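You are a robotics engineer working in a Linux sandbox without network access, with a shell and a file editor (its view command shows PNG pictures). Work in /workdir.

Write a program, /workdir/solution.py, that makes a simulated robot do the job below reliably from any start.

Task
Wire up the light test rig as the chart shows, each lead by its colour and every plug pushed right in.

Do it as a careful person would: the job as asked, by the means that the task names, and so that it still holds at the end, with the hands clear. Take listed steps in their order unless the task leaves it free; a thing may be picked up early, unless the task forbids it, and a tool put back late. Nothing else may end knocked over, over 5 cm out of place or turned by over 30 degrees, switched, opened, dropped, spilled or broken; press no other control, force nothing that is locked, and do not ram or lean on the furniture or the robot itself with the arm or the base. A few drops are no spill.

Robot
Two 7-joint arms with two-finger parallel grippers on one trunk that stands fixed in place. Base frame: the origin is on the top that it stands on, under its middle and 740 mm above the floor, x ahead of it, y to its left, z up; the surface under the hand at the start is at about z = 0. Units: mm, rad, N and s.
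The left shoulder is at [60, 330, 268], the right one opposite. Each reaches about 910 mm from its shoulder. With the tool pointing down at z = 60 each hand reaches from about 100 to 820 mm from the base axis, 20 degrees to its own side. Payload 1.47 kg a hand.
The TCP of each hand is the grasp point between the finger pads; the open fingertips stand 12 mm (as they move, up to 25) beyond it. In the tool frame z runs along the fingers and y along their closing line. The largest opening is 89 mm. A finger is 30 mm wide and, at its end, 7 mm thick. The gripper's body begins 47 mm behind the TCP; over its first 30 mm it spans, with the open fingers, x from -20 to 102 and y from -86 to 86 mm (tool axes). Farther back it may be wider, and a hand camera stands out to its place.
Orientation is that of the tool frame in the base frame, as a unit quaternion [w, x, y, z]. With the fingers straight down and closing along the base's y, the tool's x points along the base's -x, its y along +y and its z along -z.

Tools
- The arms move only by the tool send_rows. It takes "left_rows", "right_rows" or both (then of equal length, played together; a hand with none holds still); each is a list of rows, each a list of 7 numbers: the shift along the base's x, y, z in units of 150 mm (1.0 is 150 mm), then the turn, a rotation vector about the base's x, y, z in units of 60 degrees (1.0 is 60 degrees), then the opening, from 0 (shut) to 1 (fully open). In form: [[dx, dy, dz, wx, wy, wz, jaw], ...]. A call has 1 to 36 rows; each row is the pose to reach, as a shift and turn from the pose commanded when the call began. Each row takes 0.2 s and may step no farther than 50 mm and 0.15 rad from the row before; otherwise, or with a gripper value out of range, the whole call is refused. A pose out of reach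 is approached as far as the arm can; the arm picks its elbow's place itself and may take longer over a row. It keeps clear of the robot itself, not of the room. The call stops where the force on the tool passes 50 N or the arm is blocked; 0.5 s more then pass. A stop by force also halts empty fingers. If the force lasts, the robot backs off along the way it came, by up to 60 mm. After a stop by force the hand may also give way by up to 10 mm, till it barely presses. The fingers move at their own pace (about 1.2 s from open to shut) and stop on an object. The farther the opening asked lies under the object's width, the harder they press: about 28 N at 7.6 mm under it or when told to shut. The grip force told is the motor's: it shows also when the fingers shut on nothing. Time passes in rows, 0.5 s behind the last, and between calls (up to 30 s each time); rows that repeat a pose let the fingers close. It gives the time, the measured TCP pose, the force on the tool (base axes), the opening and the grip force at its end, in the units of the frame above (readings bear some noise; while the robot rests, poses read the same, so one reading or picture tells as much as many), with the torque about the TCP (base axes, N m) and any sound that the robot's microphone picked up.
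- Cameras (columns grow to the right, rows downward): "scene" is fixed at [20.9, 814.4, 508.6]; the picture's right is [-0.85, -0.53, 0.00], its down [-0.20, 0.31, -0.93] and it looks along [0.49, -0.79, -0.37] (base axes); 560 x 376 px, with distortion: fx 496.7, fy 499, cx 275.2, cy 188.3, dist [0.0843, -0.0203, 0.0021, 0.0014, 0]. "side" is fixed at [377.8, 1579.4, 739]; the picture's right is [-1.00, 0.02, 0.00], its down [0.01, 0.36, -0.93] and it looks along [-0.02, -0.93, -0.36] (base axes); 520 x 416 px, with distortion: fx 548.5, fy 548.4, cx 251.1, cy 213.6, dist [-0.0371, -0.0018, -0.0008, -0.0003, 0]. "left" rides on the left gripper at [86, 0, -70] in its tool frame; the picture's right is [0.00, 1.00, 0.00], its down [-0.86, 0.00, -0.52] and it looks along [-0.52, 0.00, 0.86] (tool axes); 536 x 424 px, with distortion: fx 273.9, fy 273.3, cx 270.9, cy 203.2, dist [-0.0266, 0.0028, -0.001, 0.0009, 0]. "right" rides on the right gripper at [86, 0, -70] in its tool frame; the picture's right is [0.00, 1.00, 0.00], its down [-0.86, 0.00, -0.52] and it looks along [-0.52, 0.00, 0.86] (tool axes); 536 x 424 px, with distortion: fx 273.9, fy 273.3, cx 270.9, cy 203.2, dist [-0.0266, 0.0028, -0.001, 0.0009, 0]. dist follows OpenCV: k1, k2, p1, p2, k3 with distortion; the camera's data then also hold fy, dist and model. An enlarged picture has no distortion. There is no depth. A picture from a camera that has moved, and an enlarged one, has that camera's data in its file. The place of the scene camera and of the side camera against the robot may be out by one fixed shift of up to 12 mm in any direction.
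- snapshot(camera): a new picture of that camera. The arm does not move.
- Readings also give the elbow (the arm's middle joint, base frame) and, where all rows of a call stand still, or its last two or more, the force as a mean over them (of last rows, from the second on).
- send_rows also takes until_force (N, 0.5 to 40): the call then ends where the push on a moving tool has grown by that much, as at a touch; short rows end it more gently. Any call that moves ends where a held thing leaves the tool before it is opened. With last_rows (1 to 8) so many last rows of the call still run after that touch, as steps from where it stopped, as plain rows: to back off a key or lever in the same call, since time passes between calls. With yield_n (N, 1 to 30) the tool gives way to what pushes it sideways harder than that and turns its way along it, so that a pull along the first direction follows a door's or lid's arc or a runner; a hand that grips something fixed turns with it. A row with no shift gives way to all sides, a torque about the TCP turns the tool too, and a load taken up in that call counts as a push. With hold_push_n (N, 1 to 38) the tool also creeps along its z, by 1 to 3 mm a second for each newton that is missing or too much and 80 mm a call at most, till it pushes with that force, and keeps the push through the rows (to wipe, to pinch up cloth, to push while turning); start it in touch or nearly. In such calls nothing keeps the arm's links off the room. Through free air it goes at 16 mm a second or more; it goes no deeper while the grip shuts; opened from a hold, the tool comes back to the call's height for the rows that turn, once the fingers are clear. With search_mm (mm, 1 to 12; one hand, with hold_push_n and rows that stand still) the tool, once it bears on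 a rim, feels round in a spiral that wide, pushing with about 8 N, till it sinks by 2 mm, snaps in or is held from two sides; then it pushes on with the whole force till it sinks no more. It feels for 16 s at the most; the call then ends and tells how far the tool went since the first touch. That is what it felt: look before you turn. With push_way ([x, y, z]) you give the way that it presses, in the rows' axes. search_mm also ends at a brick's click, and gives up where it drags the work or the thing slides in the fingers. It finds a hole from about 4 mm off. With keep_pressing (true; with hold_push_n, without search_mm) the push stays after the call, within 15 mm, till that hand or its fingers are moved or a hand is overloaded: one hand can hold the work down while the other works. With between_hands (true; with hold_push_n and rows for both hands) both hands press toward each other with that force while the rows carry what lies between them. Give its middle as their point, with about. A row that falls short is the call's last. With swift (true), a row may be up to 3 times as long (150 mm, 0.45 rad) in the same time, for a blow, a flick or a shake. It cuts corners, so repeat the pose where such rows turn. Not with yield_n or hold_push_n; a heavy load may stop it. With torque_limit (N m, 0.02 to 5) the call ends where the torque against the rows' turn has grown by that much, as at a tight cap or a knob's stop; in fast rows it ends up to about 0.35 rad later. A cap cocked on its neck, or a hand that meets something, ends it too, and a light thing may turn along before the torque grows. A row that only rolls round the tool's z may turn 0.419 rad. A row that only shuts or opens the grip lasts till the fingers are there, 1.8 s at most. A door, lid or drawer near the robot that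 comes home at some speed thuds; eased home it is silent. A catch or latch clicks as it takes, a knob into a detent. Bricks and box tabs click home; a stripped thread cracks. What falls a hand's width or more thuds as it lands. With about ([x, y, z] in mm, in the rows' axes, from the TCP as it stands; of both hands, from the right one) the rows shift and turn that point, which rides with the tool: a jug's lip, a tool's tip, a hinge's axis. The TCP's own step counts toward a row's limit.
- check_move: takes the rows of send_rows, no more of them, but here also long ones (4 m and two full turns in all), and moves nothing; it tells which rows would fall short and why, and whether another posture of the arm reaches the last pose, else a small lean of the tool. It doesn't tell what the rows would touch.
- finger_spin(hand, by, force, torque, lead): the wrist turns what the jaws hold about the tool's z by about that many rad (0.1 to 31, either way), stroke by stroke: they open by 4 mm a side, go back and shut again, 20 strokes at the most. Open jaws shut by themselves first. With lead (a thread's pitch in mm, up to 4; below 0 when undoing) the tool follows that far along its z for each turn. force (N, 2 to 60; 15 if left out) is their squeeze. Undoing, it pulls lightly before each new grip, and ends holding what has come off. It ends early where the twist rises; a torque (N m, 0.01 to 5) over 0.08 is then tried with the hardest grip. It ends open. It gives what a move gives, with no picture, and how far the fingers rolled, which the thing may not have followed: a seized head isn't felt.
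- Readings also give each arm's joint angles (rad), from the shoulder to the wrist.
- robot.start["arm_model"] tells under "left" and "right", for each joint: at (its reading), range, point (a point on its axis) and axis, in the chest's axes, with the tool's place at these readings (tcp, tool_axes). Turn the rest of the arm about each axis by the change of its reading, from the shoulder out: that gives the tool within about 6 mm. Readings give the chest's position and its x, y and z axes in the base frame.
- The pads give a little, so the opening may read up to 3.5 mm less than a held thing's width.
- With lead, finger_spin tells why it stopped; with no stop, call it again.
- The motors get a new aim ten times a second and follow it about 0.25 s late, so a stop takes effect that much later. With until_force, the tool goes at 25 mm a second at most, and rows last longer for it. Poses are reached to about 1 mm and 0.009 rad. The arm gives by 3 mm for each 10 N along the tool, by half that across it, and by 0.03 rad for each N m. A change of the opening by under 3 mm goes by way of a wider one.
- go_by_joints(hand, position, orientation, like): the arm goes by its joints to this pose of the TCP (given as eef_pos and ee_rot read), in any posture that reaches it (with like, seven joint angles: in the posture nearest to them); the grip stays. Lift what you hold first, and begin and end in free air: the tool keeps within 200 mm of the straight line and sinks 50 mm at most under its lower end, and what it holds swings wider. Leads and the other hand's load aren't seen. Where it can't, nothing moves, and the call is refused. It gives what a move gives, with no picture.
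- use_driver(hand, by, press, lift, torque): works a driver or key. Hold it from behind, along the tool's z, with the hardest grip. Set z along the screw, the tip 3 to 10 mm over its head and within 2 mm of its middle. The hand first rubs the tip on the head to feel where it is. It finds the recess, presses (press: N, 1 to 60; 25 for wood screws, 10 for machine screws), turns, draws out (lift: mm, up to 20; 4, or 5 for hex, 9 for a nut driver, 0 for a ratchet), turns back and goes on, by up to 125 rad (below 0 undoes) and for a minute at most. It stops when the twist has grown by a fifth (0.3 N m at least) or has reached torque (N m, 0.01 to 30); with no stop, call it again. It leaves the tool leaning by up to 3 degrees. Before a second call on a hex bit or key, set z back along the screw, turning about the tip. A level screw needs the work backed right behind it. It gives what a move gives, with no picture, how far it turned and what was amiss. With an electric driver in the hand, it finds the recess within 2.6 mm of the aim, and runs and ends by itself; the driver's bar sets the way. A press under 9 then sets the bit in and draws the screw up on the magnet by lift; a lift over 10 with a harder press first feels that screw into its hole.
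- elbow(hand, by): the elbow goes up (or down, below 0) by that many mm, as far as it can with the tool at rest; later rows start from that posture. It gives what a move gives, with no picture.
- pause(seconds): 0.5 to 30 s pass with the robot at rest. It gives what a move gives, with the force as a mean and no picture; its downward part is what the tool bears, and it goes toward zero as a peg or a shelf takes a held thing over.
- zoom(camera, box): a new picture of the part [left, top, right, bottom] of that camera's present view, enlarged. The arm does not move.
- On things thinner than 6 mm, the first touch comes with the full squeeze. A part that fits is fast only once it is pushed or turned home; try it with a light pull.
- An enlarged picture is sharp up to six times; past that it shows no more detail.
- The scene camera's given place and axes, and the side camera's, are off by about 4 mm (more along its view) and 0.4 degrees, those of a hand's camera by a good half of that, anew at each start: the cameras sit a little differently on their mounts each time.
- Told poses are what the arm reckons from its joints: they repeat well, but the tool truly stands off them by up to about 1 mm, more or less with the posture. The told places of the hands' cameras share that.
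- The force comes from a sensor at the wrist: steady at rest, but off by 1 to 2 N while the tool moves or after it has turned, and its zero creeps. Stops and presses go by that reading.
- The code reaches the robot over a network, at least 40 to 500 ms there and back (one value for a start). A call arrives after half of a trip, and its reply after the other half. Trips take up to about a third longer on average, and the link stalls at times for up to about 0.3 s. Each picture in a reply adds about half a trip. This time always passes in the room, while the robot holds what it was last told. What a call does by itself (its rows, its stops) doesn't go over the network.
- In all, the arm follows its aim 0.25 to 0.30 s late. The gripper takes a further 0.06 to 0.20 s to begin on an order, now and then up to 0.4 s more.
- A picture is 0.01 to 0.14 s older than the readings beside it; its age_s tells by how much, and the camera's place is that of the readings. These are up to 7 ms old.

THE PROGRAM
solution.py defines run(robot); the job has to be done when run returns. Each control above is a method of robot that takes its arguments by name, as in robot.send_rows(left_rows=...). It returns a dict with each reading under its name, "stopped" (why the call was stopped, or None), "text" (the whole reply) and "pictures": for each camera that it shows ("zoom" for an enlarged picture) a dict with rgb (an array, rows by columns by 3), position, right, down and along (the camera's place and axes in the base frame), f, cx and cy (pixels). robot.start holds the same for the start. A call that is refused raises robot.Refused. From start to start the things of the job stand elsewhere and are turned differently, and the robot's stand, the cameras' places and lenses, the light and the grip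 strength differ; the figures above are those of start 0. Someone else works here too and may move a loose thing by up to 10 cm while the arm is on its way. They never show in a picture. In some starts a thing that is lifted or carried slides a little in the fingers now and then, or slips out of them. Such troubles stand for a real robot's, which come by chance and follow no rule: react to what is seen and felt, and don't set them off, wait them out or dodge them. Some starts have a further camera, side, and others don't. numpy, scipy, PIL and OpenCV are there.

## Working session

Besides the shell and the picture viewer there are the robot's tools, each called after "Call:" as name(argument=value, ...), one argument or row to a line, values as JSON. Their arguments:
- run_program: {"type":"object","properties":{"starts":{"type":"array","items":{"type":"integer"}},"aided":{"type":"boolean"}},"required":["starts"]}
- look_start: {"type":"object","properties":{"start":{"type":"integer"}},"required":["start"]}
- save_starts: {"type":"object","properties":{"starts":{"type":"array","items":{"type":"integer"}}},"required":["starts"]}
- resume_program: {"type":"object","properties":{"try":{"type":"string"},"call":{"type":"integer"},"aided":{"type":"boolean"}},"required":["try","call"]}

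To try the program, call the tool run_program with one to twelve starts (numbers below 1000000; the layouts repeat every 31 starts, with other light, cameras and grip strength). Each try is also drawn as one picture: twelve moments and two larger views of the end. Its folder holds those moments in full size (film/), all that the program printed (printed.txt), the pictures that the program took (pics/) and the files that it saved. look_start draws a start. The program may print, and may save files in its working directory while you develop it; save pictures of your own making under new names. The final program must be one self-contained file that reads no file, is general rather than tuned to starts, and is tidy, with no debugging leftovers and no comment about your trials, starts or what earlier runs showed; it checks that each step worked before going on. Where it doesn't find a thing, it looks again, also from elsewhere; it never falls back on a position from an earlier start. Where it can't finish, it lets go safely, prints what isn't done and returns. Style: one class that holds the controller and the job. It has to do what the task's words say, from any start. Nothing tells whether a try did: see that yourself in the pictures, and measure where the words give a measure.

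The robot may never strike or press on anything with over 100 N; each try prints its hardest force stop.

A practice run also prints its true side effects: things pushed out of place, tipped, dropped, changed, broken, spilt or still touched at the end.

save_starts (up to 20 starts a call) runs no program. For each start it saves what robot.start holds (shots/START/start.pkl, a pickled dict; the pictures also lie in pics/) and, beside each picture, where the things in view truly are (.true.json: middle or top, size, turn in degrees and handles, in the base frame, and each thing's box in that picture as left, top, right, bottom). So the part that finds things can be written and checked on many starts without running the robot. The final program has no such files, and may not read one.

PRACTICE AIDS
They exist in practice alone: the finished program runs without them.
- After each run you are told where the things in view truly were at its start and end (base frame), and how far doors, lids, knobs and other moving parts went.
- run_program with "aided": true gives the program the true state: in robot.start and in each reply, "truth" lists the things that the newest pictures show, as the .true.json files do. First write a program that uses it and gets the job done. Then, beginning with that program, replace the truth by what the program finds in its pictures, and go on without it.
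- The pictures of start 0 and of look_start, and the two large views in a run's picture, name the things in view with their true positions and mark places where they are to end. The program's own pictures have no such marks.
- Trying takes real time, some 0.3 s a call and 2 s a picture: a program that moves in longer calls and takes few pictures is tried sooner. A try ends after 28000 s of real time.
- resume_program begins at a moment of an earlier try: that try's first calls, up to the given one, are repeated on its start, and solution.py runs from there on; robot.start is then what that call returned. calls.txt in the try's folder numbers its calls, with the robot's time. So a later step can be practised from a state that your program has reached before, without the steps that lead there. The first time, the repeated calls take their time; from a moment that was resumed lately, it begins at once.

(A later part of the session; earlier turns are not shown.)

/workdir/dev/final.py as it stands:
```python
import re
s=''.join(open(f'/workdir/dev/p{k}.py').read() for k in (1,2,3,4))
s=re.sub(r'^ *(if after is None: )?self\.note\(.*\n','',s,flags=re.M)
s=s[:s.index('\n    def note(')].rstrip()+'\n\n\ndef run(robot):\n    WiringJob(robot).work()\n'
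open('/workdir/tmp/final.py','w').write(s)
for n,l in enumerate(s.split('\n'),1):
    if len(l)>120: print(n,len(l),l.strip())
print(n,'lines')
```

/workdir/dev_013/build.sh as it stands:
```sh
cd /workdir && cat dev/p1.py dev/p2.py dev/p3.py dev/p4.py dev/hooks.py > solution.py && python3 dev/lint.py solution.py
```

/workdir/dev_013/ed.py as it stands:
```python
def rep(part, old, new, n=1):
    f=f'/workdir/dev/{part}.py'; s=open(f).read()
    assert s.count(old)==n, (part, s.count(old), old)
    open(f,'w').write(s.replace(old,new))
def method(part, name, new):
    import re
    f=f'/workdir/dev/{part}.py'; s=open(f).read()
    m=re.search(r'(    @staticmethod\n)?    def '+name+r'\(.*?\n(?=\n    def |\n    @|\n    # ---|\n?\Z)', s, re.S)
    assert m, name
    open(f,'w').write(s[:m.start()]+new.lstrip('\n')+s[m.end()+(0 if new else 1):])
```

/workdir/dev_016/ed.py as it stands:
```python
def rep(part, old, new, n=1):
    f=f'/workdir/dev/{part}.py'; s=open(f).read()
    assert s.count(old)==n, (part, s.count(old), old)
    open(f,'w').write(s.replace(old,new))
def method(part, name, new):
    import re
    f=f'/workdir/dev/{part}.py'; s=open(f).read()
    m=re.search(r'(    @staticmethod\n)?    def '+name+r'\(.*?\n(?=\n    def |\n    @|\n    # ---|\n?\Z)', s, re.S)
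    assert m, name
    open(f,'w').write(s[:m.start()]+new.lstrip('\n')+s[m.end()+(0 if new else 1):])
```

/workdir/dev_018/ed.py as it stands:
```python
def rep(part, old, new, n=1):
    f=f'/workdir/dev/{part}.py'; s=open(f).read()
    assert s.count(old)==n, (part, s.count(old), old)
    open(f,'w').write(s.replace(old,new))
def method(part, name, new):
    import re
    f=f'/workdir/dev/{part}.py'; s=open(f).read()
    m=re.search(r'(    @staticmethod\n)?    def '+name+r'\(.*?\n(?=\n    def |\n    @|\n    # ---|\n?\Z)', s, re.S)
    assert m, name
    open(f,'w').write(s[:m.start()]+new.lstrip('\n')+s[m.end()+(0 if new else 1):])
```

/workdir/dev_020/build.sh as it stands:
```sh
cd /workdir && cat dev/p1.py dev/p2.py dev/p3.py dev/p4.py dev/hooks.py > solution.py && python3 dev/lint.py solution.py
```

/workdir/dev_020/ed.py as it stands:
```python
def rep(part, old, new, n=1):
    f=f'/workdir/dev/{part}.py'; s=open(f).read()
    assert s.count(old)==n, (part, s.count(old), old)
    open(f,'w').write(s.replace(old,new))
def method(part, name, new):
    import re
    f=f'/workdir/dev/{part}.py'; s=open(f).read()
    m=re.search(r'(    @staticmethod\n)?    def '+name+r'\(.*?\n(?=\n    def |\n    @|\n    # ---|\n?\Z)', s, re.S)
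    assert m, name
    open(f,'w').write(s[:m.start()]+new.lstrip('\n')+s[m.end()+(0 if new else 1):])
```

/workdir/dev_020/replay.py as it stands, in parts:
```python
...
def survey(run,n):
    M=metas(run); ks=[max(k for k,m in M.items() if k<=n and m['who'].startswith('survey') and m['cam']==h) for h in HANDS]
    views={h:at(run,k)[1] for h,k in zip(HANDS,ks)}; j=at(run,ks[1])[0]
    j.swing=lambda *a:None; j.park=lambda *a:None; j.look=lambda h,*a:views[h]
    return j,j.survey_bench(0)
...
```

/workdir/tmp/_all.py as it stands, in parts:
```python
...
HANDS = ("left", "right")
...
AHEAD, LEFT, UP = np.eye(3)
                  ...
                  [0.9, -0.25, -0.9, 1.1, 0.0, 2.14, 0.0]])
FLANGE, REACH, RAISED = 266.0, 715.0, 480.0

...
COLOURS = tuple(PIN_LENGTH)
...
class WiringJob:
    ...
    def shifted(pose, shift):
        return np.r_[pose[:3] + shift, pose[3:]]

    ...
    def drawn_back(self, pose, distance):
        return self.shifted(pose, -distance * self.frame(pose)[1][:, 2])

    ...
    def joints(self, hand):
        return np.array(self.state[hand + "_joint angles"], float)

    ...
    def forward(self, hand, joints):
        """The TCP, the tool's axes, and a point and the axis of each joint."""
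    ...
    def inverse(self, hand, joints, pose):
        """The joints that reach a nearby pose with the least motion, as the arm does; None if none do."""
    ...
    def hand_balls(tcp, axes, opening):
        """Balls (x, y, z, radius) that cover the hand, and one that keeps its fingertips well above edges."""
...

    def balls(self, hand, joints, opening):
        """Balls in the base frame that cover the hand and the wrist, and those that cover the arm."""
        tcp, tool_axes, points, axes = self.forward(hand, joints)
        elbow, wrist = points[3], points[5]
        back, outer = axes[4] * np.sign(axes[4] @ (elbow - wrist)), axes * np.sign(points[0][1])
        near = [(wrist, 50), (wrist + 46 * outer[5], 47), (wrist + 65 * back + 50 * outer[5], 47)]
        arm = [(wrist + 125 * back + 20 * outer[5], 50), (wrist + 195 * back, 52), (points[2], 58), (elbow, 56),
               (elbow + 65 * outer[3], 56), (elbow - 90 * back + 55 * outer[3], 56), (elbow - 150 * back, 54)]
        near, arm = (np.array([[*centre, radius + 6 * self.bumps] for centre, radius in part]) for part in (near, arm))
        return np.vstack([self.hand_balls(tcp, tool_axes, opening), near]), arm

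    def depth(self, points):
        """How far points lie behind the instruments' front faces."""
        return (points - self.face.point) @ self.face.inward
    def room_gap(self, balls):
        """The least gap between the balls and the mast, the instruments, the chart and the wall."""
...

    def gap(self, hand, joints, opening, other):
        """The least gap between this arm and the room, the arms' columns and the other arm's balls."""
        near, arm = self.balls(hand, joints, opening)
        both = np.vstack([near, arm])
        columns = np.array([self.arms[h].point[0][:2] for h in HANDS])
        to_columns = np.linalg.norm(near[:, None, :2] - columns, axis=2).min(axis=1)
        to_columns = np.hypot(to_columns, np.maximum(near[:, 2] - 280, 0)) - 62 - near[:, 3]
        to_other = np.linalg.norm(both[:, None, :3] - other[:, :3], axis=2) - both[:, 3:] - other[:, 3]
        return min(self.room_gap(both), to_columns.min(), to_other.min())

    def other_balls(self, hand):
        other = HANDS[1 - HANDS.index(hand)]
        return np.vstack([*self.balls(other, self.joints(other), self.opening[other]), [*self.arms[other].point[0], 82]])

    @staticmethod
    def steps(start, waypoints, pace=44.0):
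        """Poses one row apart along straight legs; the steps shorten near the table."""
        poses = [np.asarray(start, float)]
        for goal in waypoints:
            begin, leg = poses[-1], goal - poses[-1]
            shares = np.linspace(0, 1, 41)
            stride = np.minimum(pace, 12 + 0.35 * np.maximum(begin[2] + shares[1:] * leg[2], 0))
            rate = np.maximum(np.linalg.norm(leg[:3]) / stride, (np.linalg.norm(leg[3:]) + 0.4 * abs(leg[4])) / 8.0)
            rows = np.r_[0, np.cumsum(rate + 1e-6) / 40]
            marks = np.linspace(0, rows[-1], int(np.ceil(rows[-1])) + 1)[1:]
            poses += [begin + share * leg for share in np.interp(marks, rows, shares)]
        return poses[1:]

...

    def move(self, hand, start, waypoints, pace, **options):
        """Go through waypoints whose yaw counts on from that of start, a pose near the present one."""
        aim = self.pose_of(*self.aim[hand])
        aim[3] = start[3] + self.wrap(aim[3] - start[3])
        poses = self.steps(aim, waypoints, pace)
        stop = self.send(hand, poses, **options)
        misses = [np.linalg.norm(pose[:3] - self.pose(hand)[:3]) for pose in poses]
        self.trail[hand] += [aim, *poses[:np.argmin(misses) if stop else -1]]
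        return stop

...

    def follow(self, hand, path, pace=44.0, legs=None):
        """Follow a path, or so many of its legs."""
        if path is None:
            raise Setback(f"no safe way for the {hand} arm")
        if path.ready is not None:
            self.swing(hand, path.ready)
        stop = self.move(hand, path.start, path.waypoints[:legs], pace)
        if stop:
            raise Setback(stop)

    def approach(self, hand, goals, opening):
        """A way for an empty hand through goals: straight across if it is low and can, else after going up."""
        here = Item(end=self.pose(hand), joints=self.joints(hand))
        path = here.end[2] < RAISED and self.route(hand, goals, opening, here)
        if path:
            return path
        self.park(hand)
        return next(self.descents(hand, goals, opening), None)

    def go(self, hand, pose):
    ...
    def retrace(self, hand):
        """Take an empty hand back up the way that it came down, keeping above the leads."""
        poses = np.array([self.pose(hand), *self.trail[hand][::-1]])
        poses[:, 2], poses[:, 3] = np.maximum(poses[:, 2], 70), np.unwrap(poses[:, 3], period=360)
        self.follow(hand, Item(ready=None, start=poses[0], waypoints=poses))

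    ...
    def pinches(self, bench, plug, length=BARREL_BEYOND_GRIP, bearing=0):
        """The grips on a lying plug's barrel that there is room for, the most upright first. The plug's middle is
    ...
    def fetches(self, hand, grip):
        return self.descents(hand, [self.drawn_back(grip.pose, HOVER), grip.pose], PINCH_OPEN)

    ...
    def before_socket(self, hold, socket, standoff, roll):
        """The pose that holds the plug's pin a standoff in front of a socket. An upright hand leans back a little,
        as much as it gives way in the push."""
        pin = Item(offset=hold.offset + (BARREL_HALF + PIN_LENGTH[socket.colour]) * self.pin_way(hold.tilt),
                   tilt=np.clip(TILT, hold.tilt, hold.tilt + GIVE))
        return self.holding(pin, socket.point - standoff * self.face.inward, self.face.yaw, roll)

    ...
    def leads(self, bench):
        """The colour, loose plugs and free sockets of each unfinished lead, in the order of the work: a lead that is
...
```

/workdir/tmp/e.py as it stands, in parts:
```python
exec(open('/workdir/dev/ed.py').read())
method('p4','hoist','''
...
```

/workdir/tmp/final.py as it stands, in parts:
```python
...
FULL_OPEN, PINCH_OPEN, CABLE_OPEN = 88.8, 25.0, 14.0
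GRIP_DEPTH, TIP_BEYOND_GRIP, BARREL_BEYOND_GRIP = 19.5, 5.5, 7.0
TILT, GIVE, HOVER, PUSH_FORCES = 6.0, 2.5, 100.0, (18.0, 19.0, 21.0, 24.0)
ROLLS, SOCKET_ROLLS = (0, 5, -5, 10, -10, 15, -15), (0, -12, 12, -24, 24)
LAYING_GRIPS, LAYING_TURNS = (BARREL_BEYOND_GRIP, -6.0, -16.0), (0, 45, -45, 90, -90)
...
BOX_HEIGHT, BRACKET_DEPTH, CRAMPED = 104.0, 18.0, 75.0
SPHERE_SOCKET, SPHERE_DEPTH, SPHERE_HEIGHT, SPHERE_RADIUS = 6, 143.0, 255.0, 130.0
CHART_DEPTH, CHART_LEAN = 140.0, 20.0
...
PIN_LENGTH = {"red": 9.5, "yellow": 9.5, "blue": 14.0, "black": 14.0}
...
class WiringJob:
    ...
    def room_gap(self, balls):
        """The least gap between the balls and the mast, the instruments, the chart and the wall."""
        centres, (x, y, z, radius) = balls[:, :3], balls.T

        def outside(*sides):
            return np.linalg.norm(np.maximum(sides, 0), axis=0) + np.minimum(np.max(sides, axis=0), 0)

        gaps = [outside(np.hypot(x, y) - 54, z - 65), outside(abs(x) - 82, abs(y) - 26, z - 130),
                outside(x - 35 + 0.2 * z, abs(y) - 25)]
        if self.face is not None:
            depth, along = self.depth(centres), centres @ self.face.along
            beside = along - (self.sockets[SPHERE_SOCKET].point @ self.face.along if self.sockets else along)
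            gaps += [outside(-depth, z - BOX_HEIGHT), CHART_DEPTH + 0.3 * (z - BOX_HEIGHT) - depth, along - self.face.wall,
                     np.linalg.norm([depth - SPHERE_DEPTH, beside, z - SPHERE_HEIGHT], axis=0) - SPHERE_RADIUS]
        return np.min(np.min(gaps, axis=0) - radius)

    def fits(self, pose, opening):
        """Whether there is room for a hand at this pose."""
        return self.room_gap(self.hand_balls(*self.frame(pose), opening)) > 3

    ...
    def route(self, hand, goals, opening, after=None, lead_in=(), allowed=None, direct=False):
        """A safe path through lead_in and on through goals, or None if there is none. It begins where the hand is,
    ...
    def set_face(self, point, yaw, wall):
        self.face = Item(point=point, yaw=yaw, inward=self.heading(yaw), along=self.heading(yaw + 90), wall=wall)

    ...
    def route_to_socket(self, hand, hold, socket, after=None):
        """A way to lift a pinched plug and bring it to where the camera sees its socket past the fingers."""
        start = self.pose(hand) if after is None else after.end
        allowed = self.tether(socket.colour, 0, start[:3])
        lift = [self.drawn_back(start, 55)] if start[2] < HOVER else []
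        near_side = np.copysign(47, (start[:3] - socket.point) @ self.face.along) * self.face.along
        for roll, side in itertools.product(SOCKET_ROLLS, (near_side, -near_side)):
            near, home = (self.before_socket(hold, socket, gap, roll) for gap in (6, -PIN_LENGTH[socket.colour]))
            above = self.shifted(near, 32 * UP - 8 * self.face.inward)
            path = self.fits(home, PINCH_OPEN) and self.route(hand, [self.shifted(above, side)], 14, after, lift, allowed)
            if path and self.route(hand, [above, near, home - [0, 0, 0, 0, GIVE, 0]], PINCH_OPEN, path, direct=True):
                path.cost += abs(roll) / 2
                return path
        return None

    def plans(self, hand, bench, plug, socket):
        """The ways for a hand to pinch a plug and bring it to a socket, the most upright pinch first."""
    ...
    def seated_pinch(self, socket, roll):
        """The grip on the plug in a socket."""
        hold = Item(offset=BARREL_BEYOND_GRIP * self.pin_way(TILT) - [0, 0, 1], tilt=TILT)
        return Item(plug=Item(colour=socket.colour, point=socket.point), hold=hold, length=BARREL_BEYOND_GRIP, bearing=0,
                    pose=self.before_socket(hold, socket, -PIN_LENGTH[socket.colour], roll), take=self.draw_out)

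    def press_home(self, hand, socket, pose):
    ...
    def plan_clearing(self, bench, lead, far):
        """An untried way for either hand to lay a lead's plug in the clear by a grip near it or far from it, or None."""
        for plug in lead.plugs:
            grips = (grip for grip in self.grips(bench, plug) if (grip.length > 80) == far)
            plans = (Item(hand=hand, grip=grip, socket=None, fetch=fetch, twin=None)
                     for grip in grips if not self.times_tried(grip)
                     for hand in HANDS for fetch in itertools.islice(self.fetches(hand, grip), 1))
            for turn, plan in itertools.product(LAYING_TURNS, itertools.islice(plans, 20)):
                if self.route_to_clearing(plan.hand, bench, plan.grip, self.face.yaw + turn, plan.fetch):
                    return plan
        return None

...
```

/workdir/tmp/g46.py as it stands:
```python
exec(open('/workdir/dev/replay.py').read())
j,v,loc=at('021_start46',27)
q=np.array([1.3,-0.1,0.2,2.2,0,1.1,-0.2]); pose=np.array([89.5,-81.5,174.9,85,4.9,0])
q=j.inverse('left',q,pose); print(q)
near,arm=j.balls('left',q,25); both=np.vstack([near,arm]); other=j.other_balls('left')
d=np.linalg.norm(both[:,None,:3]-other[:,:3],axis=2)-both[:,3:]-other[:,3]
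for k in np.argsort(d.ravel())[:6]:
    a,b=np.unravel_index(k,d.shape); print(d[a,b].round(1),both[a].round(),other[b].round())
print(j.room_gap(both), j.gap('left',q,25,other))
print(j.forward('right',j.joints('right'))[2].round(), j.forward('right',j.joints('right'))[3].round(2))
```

```bash
cd /workdir && ls runs/021_start46 runs/021_start46/film | head -60; cat dev/m.py
```

```text
runs/021_start46:
calls.txt
f006_calibrate.jpg
f008_calibrate.jpg
f011_calibrate.jpg
f013_calibrate.jpg
film
film.png
log.txt
meta.jsonl
pics
printed.txt
s023.pkl
s026.pkl
s027.pkl
solution.py
v006.png
v008.png
v011.png
v013.png
v015.png
v016.png
v019.png
v021.png
v023.png
v026.png
v027.png

runs/021_start46/film:
00_0s.png
01_12s.png
02_17s.png
03_31s.png
04_44s.png
05_49s.png
06_61s.png
07_67s.png
08_78s.png
09_90s.png
10_95s.png
11_103s.png
# usage: m.py cols scale run:start:n ... ; n = picture number, or Ln / Rn = last left/right survey at or before n, Fn = overlay
import sys,glob,re,os
sys.path.insert(0,'/workdir/tmp'); from mont import mont
fs=[]
for a in sys.argv[3:]:
    r,s,ns=a.split(':'); d=f'/workdir/runs/{r}_start{s}'
    for n in ns.split(','):
        if n[0] in 'LR':
            c=[int(m) for m in re.findall(r'#(\d+) zoom %s survey'%('left' if n[0]=='L' else 'right'),open(d+'/log.txt').read()) if int(m)<=int(n[1:])]
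            f=f'{d}/v{c[-1]:03d}.png'
        elif n[0]=='F': f=(glob.glob(f'{d}/f{int(n[1:]):03d}_*')+[''])[0]
        else: f=f'{d}/v{int(n):03d}.png'
        if os.path.exists(f): fs.append(f)
        else: print('missing',a,n)
mont(fs,int(sys.argv[1]),'/workdir/tmp/a.png',float(sys.argv[2]))
```

View /workdir/runs/021_start46/film.png

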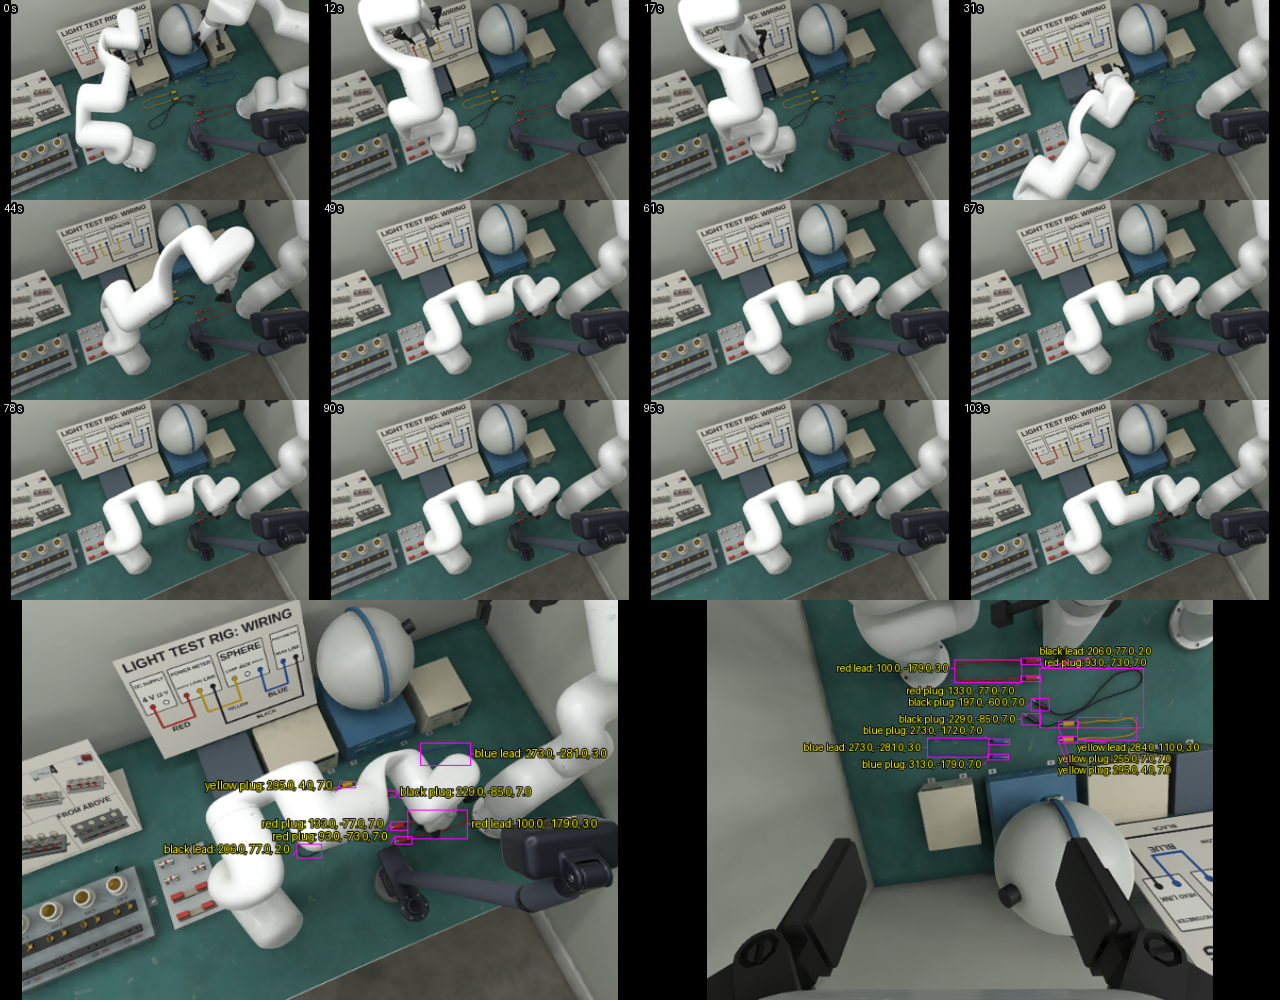

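```bash
cd /workdir && cat > tmp/e1.py <<'EOF'
exec(open('/workdir/dev/ed.py').read())
method('p1','balls','''
    def balls(self, hand, joints, opening):
        """Balls in the base frame that cover the hand and the wrist, and those that cover the arm to its shoulder."""
        tcp, tool_axes, points, axes = self.forward(hand, joints)
        shoulder, elbow, wrist = points[0], points[3], points[5]
        back, outer = axes[4] * np.sign(axes[4] @ (elbow - wrist)), axes * np.sign(shoulder[1])
        near = [(wrist, 50), (wrist + 46 * outer[5], 47), (wrist + 65 * back + 50 * outer[5], 47)]
        arm = [(wrist + 125 * back + 20 * outer[5], 50), (wrist + 195 * back, 52), (points[2], 58), (elbow, 56),
               (elbow + 65 * outer[3], 56), (elbow - 90 * back + 55 * outer[3], 56), (elbow - 150 * back, 54),
               ((shoulder + points[2]) / 2 - 20 * outer[1], 58), (shoulder - 70 * outer[1], 62)]
        near, arm = (np.array([[*centre, radius + 6 * self.bumps] for centre, radius in part]) for part in (near, arm))
        return np.vstack([self.hand_balls(tcp, tool_axes, opening), near]), arm
''')
method('p1','gap','''
    def gap(self, hand, joints, opening, other):
        """The least gap between this arm and the room, the arms' columns, its shoulder and the other arm's balls."""
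        def apart(some, others):
            return np.min(np.linalg.norm(some[:, None, :3] - others[:, :3], axis=2) - some[:, 3:] - others[:, 3])

        near, arm = self.balls(hand, joints, opening)
        both = np.vstack([near, arm])
        columns = np.array([[*self.arms[side].point[0][:2], z, 63] for side in HANDS for z in range(0, 281, 20)])
        return min(self.room_gap(both), apart(both, other), apart(near, np.vstack([columns, arm[-1]])))
''')
method('p1','other_balls','''
    def other_balls(self, hand):
        other = HANDS[1 - HANDS.index(hand)]
        return np.vstack(self.balls(other, self.joints(other), self.opening[other]))
''')
rep('p1','''            if path:
                self.follow(hand, path)
            else:
                self.retrace(hand)
''','''            if path is None or self.move(hand, path.start, path.waypoints):
                self.retrace(hand)
''')
rep('p1','def move(self, hand, start, waypoints, pace, **options):','def move(self, hand, start, waypoints, pace=PACE, **options):')
rep('p1','def steps(start, waypoints, pace=44.0):','def steps(start, waypoints, pace=PACE):')
rep('p1','def follow(self, hand, path, pace=44.0, legs=None):','def follow(self, hand, path, pace=PACE, legs=None):')
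rep('p1','FLANGE, REACH, RAISED = 266.0, 715.0, 480.0','FLANGE, REACH, RAISED, PACE = 266.0, 715.0, 480.0, 44.0')
EOF
python3 tmp/e1.py && sh dev/build.sh && python3 tmp/g46.py | head -8; cat tmp/sk.py; cat dev/load.py
```

```text
[ 1.3  -0.08  0.2   2.22  0.    1.09 -0.16]
1.1 [  81. -182.  268.   22.] [  49. -261.  268.   62.]
1.1 [  81. -182.  268.   22.] [  49. -261.  268.   62.]
76.3 [ 71. -89. 278.  36.] [  49. -261.  268.   62.]
78.3 [ 76. -93. 319.  38.] [  49. -261.  268.   62.]
81.4 [107. -92. 278.  36.] [  49. -261.  268.   62.]
81.7 [100. -95. 319.  38.] [  49. -261.  268.   62.]
55.435878904305724 1.1397556162912394
exec(open('dev/replay.py').read())
j,b=survey('021_start35',751); lead=[l for l in j.leads(b) if l.colour=='black'][0]; s=lead.sockets[0]; h='right'
plug=Item(colour='black',point=np.array([330,-150,6.9]),yaw=-20,score=1); b.covered={c:np.empty((0,3)) for c in COLOURS}; b.plugs=[]
grip=next(j.pinches(b,plug))
for f in j.fetches(h,grip):
    print('ready',f.ready.round(1),f.joints.round(1))
    for roll in (0,-12,12,-24,24,-36,36):
        near,home=(j.before_socket(grip.hold,s,g,roll) for g in (6,-14)); above=j.shifted(near,32*UP-8*AHEAD); q=f.joints; p0=f.end; out=[]
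        for goal in (j.drawn_back(p0,55),j.shifted(above,47*LEFT),above,near,home,home-[0,0,0,0,2.5,0]):
            for p in j.steps(p0,[goal]): q=q if q is None else j.inverse(h,q,p)
            p0=goal; out.append('-' if q is None else f'{q[6]:.2f}/{q[3]:.2f}/{j.gap(h,q,25,j.other_balls(h)):.0f}')
        print('  ',roll,*out, q if q is None else q.round(1))
import sys, json, pickle, numpy as np, cv2
sys.path[:0]=['/workdir/tmp']
from mont import mont
import os
src=''.join(open(f'/workdir/dev/{p}.py').read() for p in ('p1','p2','p3','p4') if os.path.exists(f'/workdir/dev/{p}.py'))
open('/workdir/tmp/_all.py','w').write(src)
exec(compile(src,'/workdir/tmp/_all.py','exec'))
def start(s): return pickle.load(open(f'/workdir/shots/{s}/start.pkl','rb'))
def job(s): return WiringJob(Item(start=start(s)))
def metas(run):
    out={}
    for l in open(f'/workdir/runs/{run}/meta.jsonl'):
        m=json.loads(l)
        for k in ('position','right','down','along'): m[k]=np.array(m[k])
        m['file']=f"/workdir/runs/{run}/v{m['n']:03d}.png"
        out[m['n']]=m
    return out
def view(j,m):
    m=dict(m); m['rgb']=cv2.imread(m['file'])[...,::-1].copy(); j.state=m['state']
    if 'lens' in m: j.lens_shift[m['cam']]=np.array(m['lens'])
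    return j.view_of(m['cam'],m)
def rgb(im): return np.clip(np.exp(np.nan_to_num(im))-4,0,255).astype(np.uint8)
def draw(v,lines,scale=1,col=(255,0,255),im=None,gamma=1):
    if im is None:
        im=cv2.resize(rgb(v.image),None,fx=scale,fy=scale,interpolation=cv2.INTER_CUBIC)
        im=(255*(im/255)**gamma).astype(np.uint8)
    for l in lines:
        for p in (WiringJob.project(v,l)+.5)*scale-.5: cv2.circle(im,tuple(int(x) for x in np.rint(p*16)),16,col,-1,cv2.LINE_AA,4)
    return im
np.set_printoptions(precision=2,suppress=True,linewidth=170)
```

```bash
cd /workdir && cat > tmp/sk2.py <<'EOF'
exec(open('dev/replay.py').read())
for run,n,col in (('021_start35',751,'black'),('021_start31',778,'blue')):
    j,b=survey(run,n); lead=[l for l in j.leads(b) if l.colour==col][0]; h='right'
    print(run,[s.point.round() for s in lead.sockets],j.face.wall, j.arms[h].limits.round(2))
    s=lead.sockets[-1]
    plug=Item(colour='black',point=np.array([330,-150,6.9]),yaw=-20,score=1); b.covered={c:np.empty((0,3)) for c in COLOURS}; b.plugs=[]
    grip=next(j.pinches(b,plug))
    for f in j.fetches(h,grip):
        print('ready',f.ready.round(1),f.joints.round(1))
        for roll in (0,-6,-12,12,-24,24):
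            near,home=(j.before_socket(grip.hold,s,g,roll) for g in (6,-14)); above=j.shifted(near,32*UP-8*AHEAD); q=f.joints; p0=f.end; out=[]
            for goal in (j.drawn_back(p0,55),j.shifted(above,47*LEFT),above,near,home):
                for p in j.steps(p0,[goal]): q=q if q is None else j.inverse(h,q,p)
                p0=goal; out.append('-' if q is None else f'{q[6]:.2f}/{j.gap(h,q,25,j.other_balls(h)):.0f}')
            if q is not None:
                B=np.vstack(j.balls(h,q,25)); g=[j.room_gap(x[None]) for x in B]; k=np.argmin(g); out.append(f'ball {k} {B[k].round()} {g[k]:.1f}')
            print('  ',roll,*out, q if q is None else q.round(1))
EOF
python3 tmp/sk2.py
```

```text
021_start35 [array([ 454., -350.,   42.])] -582.0 [[-3.05 -2.02 -3.05 -0.05 -3.05 -1.66 -3.05]
 [ 3.05  2.06  3.05  3.16  3.05  3.11  3.05]]
ready [ 0.7 -0.1  0.   1.1  0.   2.1 -2.1] [ 0.6 -0.   0.   2.8 -0.3  0.3 -1.9]
   0 -2.00/110 -2.89/35 -3.02/35 - - None
   -6 -2.00/110 -2.73/34 -2.85/35 -2.86/26 -2.91/6 ball 19 [ 444. -371.   55.    3.] 6.4 [ 0.4 -0.1 -0.4  2.7 -0.3  0.4 -2.9]
   -12 -2.00/110 -2.58/34 -2.69/35 -2.65/26 -2.68/6 ball 7 [ 437. -296.  112.   13.] 6.0 [ 0.3 -0.  -0.3  2.7 -0.5  0.5 -2.7]
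   12 -2.00/110 - - - - None
   -24 -2.00/110 -2.34/34 -2.42/34 -2.33/22 -2.36/4 ball 7 [ 437. -283.   99.   13.] 4.4 [ 0.3  0.  -0.2  2.6 -0.8  0.6 -2.4]
   24 -2.00/110 - - - - None
ready [-0.2 -0.2  0.9  1.1  0.   2.1 -2.1] [-0.4 -0.1  1.1  2.8  0.   0.3 -2.1]
   0 -2.39/69 - - - - None
   -6 -2.39/69 -3.03/34 - - - None
   -12 -2.39/69 -2.86/34 -2.99/35 -2.82/25 -2.75/6 ball 7 [ 437. -296.  112.   13.] 6.1 [-0.7 -0.   0.7  2.7 -0.4  0.4 -2.7]
   12 -2.39/69 - - - - None
   -24 -2.39/69 -2.54/35 -2.66/35 -2.40/22 -2.33/4 ball 7 [ 437. -283.  100.   13.] 4.3 [-0.9  0.   1.   2.6 -0.8  0.6 -2.3]
   24 -2.39/69 - - - - None
ready [ 1.6 -0.2 -0.9  1.1  0.   2.1 -2.1] [ 1.5 -0.1 -0.9  2.8 -0.4  0.3 -1.8]
   0 -1.67/67 -2.45/-9 -2.56/-20 -2.54/-4 -2.56/-0 ball 43 [  78. -526.  500.   56.] -0.3 [ 1.4 -0.5 -1.5  2.6 -0.9  0.6 -2.6]
   -6 -1.67/67 -2.37/12 -2.47/-4 -2.47/22 -2.51/6 ball 1 [ 444. -327.   50.    3.] 6.5 [ 1.4 -0.3 -1.5  2.6 -0.9  0.6 -2.5]
   -12 -1.67/67 -2.31/34 -2.39/14 -2.40/25 -2.48/6 ball 7 [ 437. -296.  112.   13.] 6.3 [ 1.4 -0.2 -1.4  2.6 -0.8  0.6 -2.5]
   12 -1.67/67 -2.60/-45 -2.72/-50 -2.71/-48 -2.71/-50 ball 43 [  50. -576.  447.   56.] -50.1 [ 1.3 -0.7 -1.6  2.6 -0.9  0.6 -2.7]
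   -24 -1.67/67 -2.20/34 -2.24/35 -2.27/22 -2.38/4 ball 7 [ 437. -283.  100.   13.] 4.3 [ 1.3  0.  -1.2  2.6 -0.8  0.6 -2.4]
   24 -1.67/67 -2.75/-73 -2.87/-73 -2.87/-77 -2.85/-81 ball 43 [  24. -607.  389.   56.] -81.2 [ 1.3 -0.9 -1.7  2.6 -0.8  0.7 -2.9]
021_start31 [array([ 456., -290.,   42.])] -583.032851235003 [[-3.05 -2.02 -3.05 -0.05 -3.05 -1.66 -3.05]
 [ 3.05  2.06  3.05  3.16  3.05  3.11  3.05]]
ready [ 0.7 -0.1  0.   1.1  0.   2.1 -2.1] [ 0.6 -0.   0.   2.8 -0.3  0.3 -1.9]
   0 -2.00/111 -2.75/34 -2.87/35 -2.92/26 -2.97/6 ball 19 [ 446. -312.   52.    3.] 6.3 [ 0.5 -0.  -0.4  2.7 -0.1  0.4 -3. ]
   -6 -2.00/111 -2.60/34 -2.71/35 -2.70/27 -2.74/6 ball 19 [ 446. -310.   54.    3.] 6.3 [ 0.5 -0.  -0.3  2.7 -0.3  0.4 -2.7]
   -12 -2.00/111 -2.46/34 -2.56/35 -2.52/25 -2.55/6 ball 7 [ 438. -236.  112.   13.] 5.9 [ 0.4 -0.  -0.2  2.6 -0.5  0.5 -2.5]
   12 -2.00/111 - - - - None
   -24 -2.00/111 -2.25/34 -2.32/34 -2.25/22 -2.28/4 ball 7 [ 438. -223.   99.   13.] 4.1 [ 0.4  0.1 -0.1  2.5 -0.7  0.7 -2.3]
   24 -2.00/111 - - - - None
ready [-0.2 -0.2  0.9  1.1  0.   2.1 -2.1] [-0.4 -0.1  1.1  2.8  0.   0.3 -2.1]
   0 -2.39/69 -3.02/34 - - - None
   -6 -2.39/69 -2.85/34 -2.99/35 -2.86/26 -2.80/6 ball 1 [ 446. -267.   50.    3.] 6.3 [-0.5 -0.   0.7  2.7 -0.2  0.4 -2.8]
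   -12 -2.39/69 -2.68/34 -2.83/35 -2.64/25 -2.57/6 ball 7 [ 438. -236.  112.   13.] 6.0 [-0.7 -0.   0.8  2.6 -0.5  0.5 -2.6]
   12 -2.39/69 - - - - None
   -24 -2.39/69 -2.35/34 -2.51/34 -2.24/22 -2.18/4 ball 7 [ 438. -222.  100.   13.] 4.1 [-0.8  0.1  1.1  2.5 -0.8  0.8 -2.2]
   24 -2.39/69 - - - - None
ready [ 1.6 -0.2 -0.9  1.1  0.   2.1 -2.1] [ 1.5 -0.1 -0.9  2.8 -0.4  0.3 -1.8]
   0 -1.66/68 -2.35/24 -2.44/2 -2.46/26 -2.52/6 ball 19 [ 446. -312.   52.    3.] 6.3 [ 1.5 -0.3 -1.5  2.6 -0.7  0.5 -2.5]
   -6 -1.66/68 -2.30/34 -2.36/22 -2.41/26 -2.50/6 ball 1 [ 446. -267.   50.    3.] 6.3 [ 1.6 -0.2 -1.5  2.6 -0.6  0.5 -2.5]
   -12 -1.66/68 -2.25/34 -2.30/34 -2.35/25 -2.51/6 ball 7 [ 438. -236.  112.   13.] 6.0 [ 1.5 -0.  -1.3  2.6 -0.5  0.5 -2.5]
   12 -1.66/68 -2.48/-21 -2.59/-36 -2.60/-24 -2.61/-23 ball 43 [  90. -550.  477.   56.] -23.1 [ 1.5 -0.6 -1.6  2.6 -0.8  0.5 -2.6]
   -24 -1.66/68 -2.19/34 -2.19/35 -2.26/21 -2.37/4 ball 7 [ 438. -222.  100.   13.] 4.1 [ 1.4  0.1 -1.1  2.6 -0.6  0.6 -2.4]
   24 -1.66/68 -2.62/-61 -2.75/-68 -2.75/-67 -2.74/-68 ball 43 [  65. -595.  418.   56.] -68.3 [ 1.4 -0.8 -1.7  2.6 -0.8  0.6 -2.7]
```

```bash
cd /workdir && cat > tmp/e2.py <<'EOF'
exec(open('/workdir/dev/ed.py').read())
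rep('p1','(0, -12, 12, -24, 24)','(0, -6, 6, -12, 12, -22, 22)')
rep('p4','''            path = self.fits(home, PINCH_OPEN) and self.route(hand, [self.shifted(above, side)], 14, after, lift, allowed)
            if path and self.route(hand, [above, near, home - [0, 0, 0, 0, GIVE, 0]], PINCH_OPEN, path, direct=True):
''','''            lookout = self.shifted(above, side)
            path = self.fits(home, PINCH_OPEN) and self.route(hand, [lookout], 14, after, lift, allowed)
            if path and self.route(hand, [above, near, home], PINCH_OPEN, path, direct=True):
''')
rep('p1','''            gaps += [outside(-depth, z - BOX_HEIGHT), CHART_DEPTH + 0.3 * (z - BOX_HEIGHT) - depth, along - self.face.wall,
                     np.linalg.norm([depth - SPHERE_DEPTH, beside, z - SPHERE_HEIGHT], axis=0) - SPHERE_RADIUS]
''','''            gaps += [outside(-depth, z - BOX_HEIGHT), CHART_DEPTH + 0.3 * (z - BOX_HEIGHT) - depth,
                     np.linalg.norm([depth - SPHERE_DEPTH, beside, z - SPHERE_HEIGHT], axis=0) - SPHERE_RADIUS,
                     along - self.face.wall]
''')
rep('p4','''        return Item(plug=Item(colour=socket.colour, point=socket.point), hold=hold, length=BARREL_BEYOND_GRIP, bearing=0,
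                    pose=self.before_socket(hold, socket, -PIN_LENGTH[socket.colour], roll), take=self.draw_out)
''','''        pose = self.before_socket(hold, socket, -PIN_LENGTH[socket.colour], roll)
        plug = Item(colour=socket.colour, point=socket.point)
        return Item(plug=plug, pose=pose, hold=hold, length=BARREL_BEYOND_GRIP, bearing=0, take=self.draw_out)
''')
rep('p4','"""An untried way for either hand to lay a lead\'s plug in the clear by a grip near it or far from it, or None."""','"""An untried way to lay a lead\'s plug in the clear, by a grip near it or far from it; None if there is none."""')
EOF
python3 tmp/e2.py && sh dev/build.sh && python3 dev/final.py; nproc
cat > tmp/all_sk.py <<'EOF'
exec(open('/workdir/dev/replay.py').read())
from multiprocessing import Pool
Y=np.array([310,250,160,100,40,-60,-120,-180,-290,-350.])
def one(a):
    fx,sh,bumps=a
    j,b=survey('021_start46',27); j.bumps=bumps
    j.set_face(np.array([fx,0,0.]),0,-583); out=[]
    for s,y in zip(j.sockets,Y): s.point=np.array([fx,y+sh,42.])
    for s in j.wiring: s.point=j.sockets[s.number-1].point
    b.covered={c:np.empty((0,3)) for c in COLOURS}; b.plugs=[]
    for s in j.wiring:
        r=''
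        for h in HANDS:
            n=0; rolls=set()
            for y,yaw in ((-100,0),(100,0),(0,45),(0,-45),(0,90),(0,-90)):
                plug=Item(colour=s.colour,point=np.array([fx-150,y,6.9]),yaw=yaw,score=1)
                p=next(j.plans(h,b,plug,s),None)
                if p: n+=1; rolls.add(int(j.route_to_socket(h,p.grip.hold,s,p.fetch).end[5]))
            r+=f'{h[0]}{n}{sorted(rolls-{0}) or ""}'
        out.append(f'{s.number}:{r}')
    return f'{a} '+' '.join(out)
with Pool(8) as p:
    for l in p.imap(one,[(fx,sh,bu) for bu in (0,1) for fx in (355,405,455) for sh in (-100,-50,0,50,100)]): print(l,flush=True)
EOF
time OMP_NUM_THREADS=1 OPENBLAS_NUM_THREADS=1 timeout 560 python3 tmp/all_sk.py
```

```text
1262 lines
2
(355, -100, 0) 1:l6[-12]r5 3:l5r5 4:l5r5 5:l5r5 6:l5r6[22] 8:l5[-6]r6[-12, -6] 9:l5[-22, -12]r6[-12, -6, 22] 10:l0r3[-22, -12]
(355, -50, 0) 1:l6[-6]r5 3:l6[-22]r5 4:l5r5 5:l5r5 6:l5r6[22] 8:l5r6[-6, 12] 9:l5r6[-22, -12, -6, 6] 10:l5[-22]r5[-12, -6, 22]
(355, 0, 0) 1:l6[-22]r5 3:l6[-22]r5 4:l6[-22]r5 5:l5r5 6:l5r5 8:l5r6[22] 9:l5r6[-12, -6, 6] 10:l5[-6]r6[-22, -12, -6, 6]
(355, 50, 0) 1:l6[-12]r5[6] 3:l6[-12]r5 4:l6[-22]r5 5:l6[-22]r5 6:l5r5 8:l5r6[22] 9:l5r6[-6, 6] 10:l5r6[-6, 6]
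(355, 100, 0) 1:l6[-6, 6]r5[22] 3:l6[-6]r5 4:l6[-12]r5 5:l6[-22]r5 6:l5r5 8:l5r6[22] 9:l5r6[12] 10:l5r6[-6, 6]
(405, -100, 0) 1:l6[-12]r5 3:l5r5 4:l5r5 5:l5r5 6:l5r6[22] 8:l5r6[22] 9:l5[-22]r6[-22, -6, 6] 10:l0r6[-22, -12]
(405, -50, 0) 1:l6[-22]r5 3:l6[-22]r5 4:l5r5 5:l5r5 6:l5r6[22] 8:l5r6[22] 9:l5[-6]r6[-6, 12] 10:l5[-22]r6[-12, -6, 6]
(405, 0, 0) 1:l6[-22]r5 3:l6[-22]r5 4:l6[-22]r5 5:l5r5 6:l5r5 8:l5r6[12] 9:l5r6[22] 10:l5[-12]r6[-6, 12]
(405, 50, 0) 1:l6[-12, 6]r5[12] 3:l6[-12]r5 4:l6[-22]r5 5:l6[-22]r5 6:l5r5 8:l5r6[22] 9:l5r6[22] 10:l5r6[22]
(405, 100, 0) 1:l6[-6, 6, 12]r5[22] 3:l6[-22]r5 4:l6[-12]r5 5:l6[-22]r5 6:l5r5 8:l5r6[22] 9:l5r6[12] 10:l5r6[22]
(455, -100, 0) 1:l6[-22]r5 3:l5r5 4:l5r5 5:l5r5 6:l5r6[22] 8:l5r6[22] 9:l5[-22]r6[-12, 6] 10:l0r6[-22]
(455, -50, 0) 1:l6[-22]r5 3:l6[-22]r5 4:l5r5 5:l5r5 6:l5r6[22] 8:l5r6[22] 9:l5[-12]r6[-6, 12] 10:l0r6[-12, 6]
(455, 0, 0) 1:l6[-12, 6]r5[6] 3:l6[-22]r5 4:l5r5 5:l5r5 6:l5r5 8:l5r6[22] 9:l5r6[-6, 22] 10:l5[-12]r6[-6, 12]
(455, 50, 0) 1:l6[-6, 6]r5[22] 3:l6[-22]r5 4:l6[-22]r5 5:l5r5 6:l5r5 8:l5r6[22] 9:l5r6[22] 10:l5[-6]r6[-6, 12]
(455, 100, 0) 1:l6[-6, 6, 12]r0 3:l6[-22]r5 4:l6[-22]r5 5:l6[-22]r5 6:l5r5 8:l5r5 9:l5r6[22] 10:l5r6[22]
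(355, -100, 1) 1:l6[-12]r5 3:l5r5 4:l5r5 5:l5r5 6:l5r6[22] 8:l5[-12, -6]r6[-12, -6, 6] 9:l5[-12]r5[-22, -12, -6, 22] 10:l0r3[-22, -12]
(355, -50, 1) 1:l6[-6]r5 3:l6[-22]r5 4:l5r5 5:l5r5 6:l5r6[22] 8:l5[-6]r6[-6, 12] 9:l5r6[-22, -12, -6, 6] 10:l5[-22]r4[-22, -6]
(355, 0, 1) 1:l6[-22]r5 3:l6[-22]r5 4:l6[-22]r5 5:l5r5 6:l5r5 8:l5[-6]r5 9:l5r6[-22, -6, 6] 10:l5[-6]r6[-22, -12, -6, 6]
real	9m20.031s
user	0m0.562s
sys	0m0.076s
```

```bash
cd /workdir && python3 - <<'EOF'
exec(open('/workdir/dev/ed.py').read())
rep('p1','(0, -6, 6, -12, 12, -22, 22)','(0, -6, 6, -12, 12, -18, 18, -24, 24)')
EOF
sh dev/build.sh; for s in $(seq 0 15); do f=$(ls runs/*_start{$s,$((s+31)),$((s+62))}/log.txt 2>/dev/null | sort | tail -1); echo $s $f $(grep -m1 '\* sockets' $f | cut -c1-40); done
```

```text
0 runs/021_start31/log.txt NOTES.md dev dev_010 dev_013 dev_016 dev_018 dev_020 pics runs shots solution.py start0 tmp sockets ([454.4 310.1 42.0] 0.88) (
1 runs/021_start63/log.txt NOTES.md dev dev_010 dev_013 dev_016 dev_018 dev_020 pics runs shots solution.py start0 tmp sockets ([453.3 308.4 42.0] 0.85) (
2 runs/020_start33/log.txt NOTES.md dev dev_010 dev_013 dev_016 dev_018 dev_020 pics runs shots solution.py start0 tmp sockets ([452.0 258.3 42.0] 0.90) (
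3 runs/021_start65/log.txt NOTES.md dev dev_010 dev_013 dev_016 dev_018 dev_020 pics runs shots solution.py start0 tmp sockets ([455.0 261.8 42.0] 0.91) (
4 runs/021_start35/log.txt NOTES.md dev dev_010 dev_013 dev_016 dev_018 dev_020 pics runs shots solution.py start0 tmp sockets ([454.6 309.8 42.0] 0.89) (
5 runs/020_start36/log.txt NOTES.md dev dev_010 dev_013 dev_016 dev_018 dev_020 pics runs shots solution.py start0 tmp sockets ([355.6 357.8 42.0] 0.85) (
6 runs/021_start68/log.txt NOTES.md dev dev_010 dev_013 dev_016 dev_018 dev_020 pics runs shots solution.py start0 tmp sockets ([455.9 210.4 42.0] 0.88) (
7 runs/021_start38/log.txt NOTES.md dev dev_010 dev_013 dev_016 dev_018 dev_020 pics runs shots solution.py start0 tmp sockets ([454.7 309.4 42.0] 0.85) (
8 runs/021_start70/log.txt NOTES.md dev dev_010 dev_013 dev_016 dev_018 dev_020 pics runs shots solution.py start0 tmp sockets ([405.9 259.2 42.0] 0.90) (
9 runs/020_start40/log.txt NOTES.md dev dev_010 dev_013 dev_016 dev_018 dev_020 pics runs shots solution.py start0 tmp sockets ([453.6 358.9 42.0] 0.87) (
10 runs/020_start41/log.txt NOTES.md dev dev_010 dev_013 dev_016 dev_018 dev_020 pics runs shots solution.py start0 tmp sockets ([456.9 309.5 42.0] 0.87) (
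11 runs/021_start73/log.txt NOTES.md dev dev_010 dev_013 dev_016 dev_018 dev_020 pics runs shots solution.py start0 tmp sockets ([454.0 258.9 42.0] 0.85) (
12 runs/021_start74/log.txt NOTES.md dev dev_010 dev_013 dev_016 dev_018 dev_020 pics runs shots solution.py start0 tmp sockets ([454.6 309.2 42.0] 0.65) (
13 runs/021_start75/log.txt NOTES.md dev dev_010 dev_013 dev_016 dev_018 dev_020 pics runs shots solution.py start0 tmp sockets ([405.0 260.1 42.0] 0.91) (
14 runs/021_start76/log.txt NOTES.md dev dev_010 dev_013 dev_016 dev_018 dev_020 pics runs shots solution.py start0 tmp sockets ([452.6 407.0 42.0] 0.84) (
15 runs/021_start46/log.txt NOTES.md dev dev_010 dev_013 dev_016 dev_018 dev_020 pics runs shots solution.py start0 tmp sockets ([353.9 310.1 42.0] 0.89) (
```

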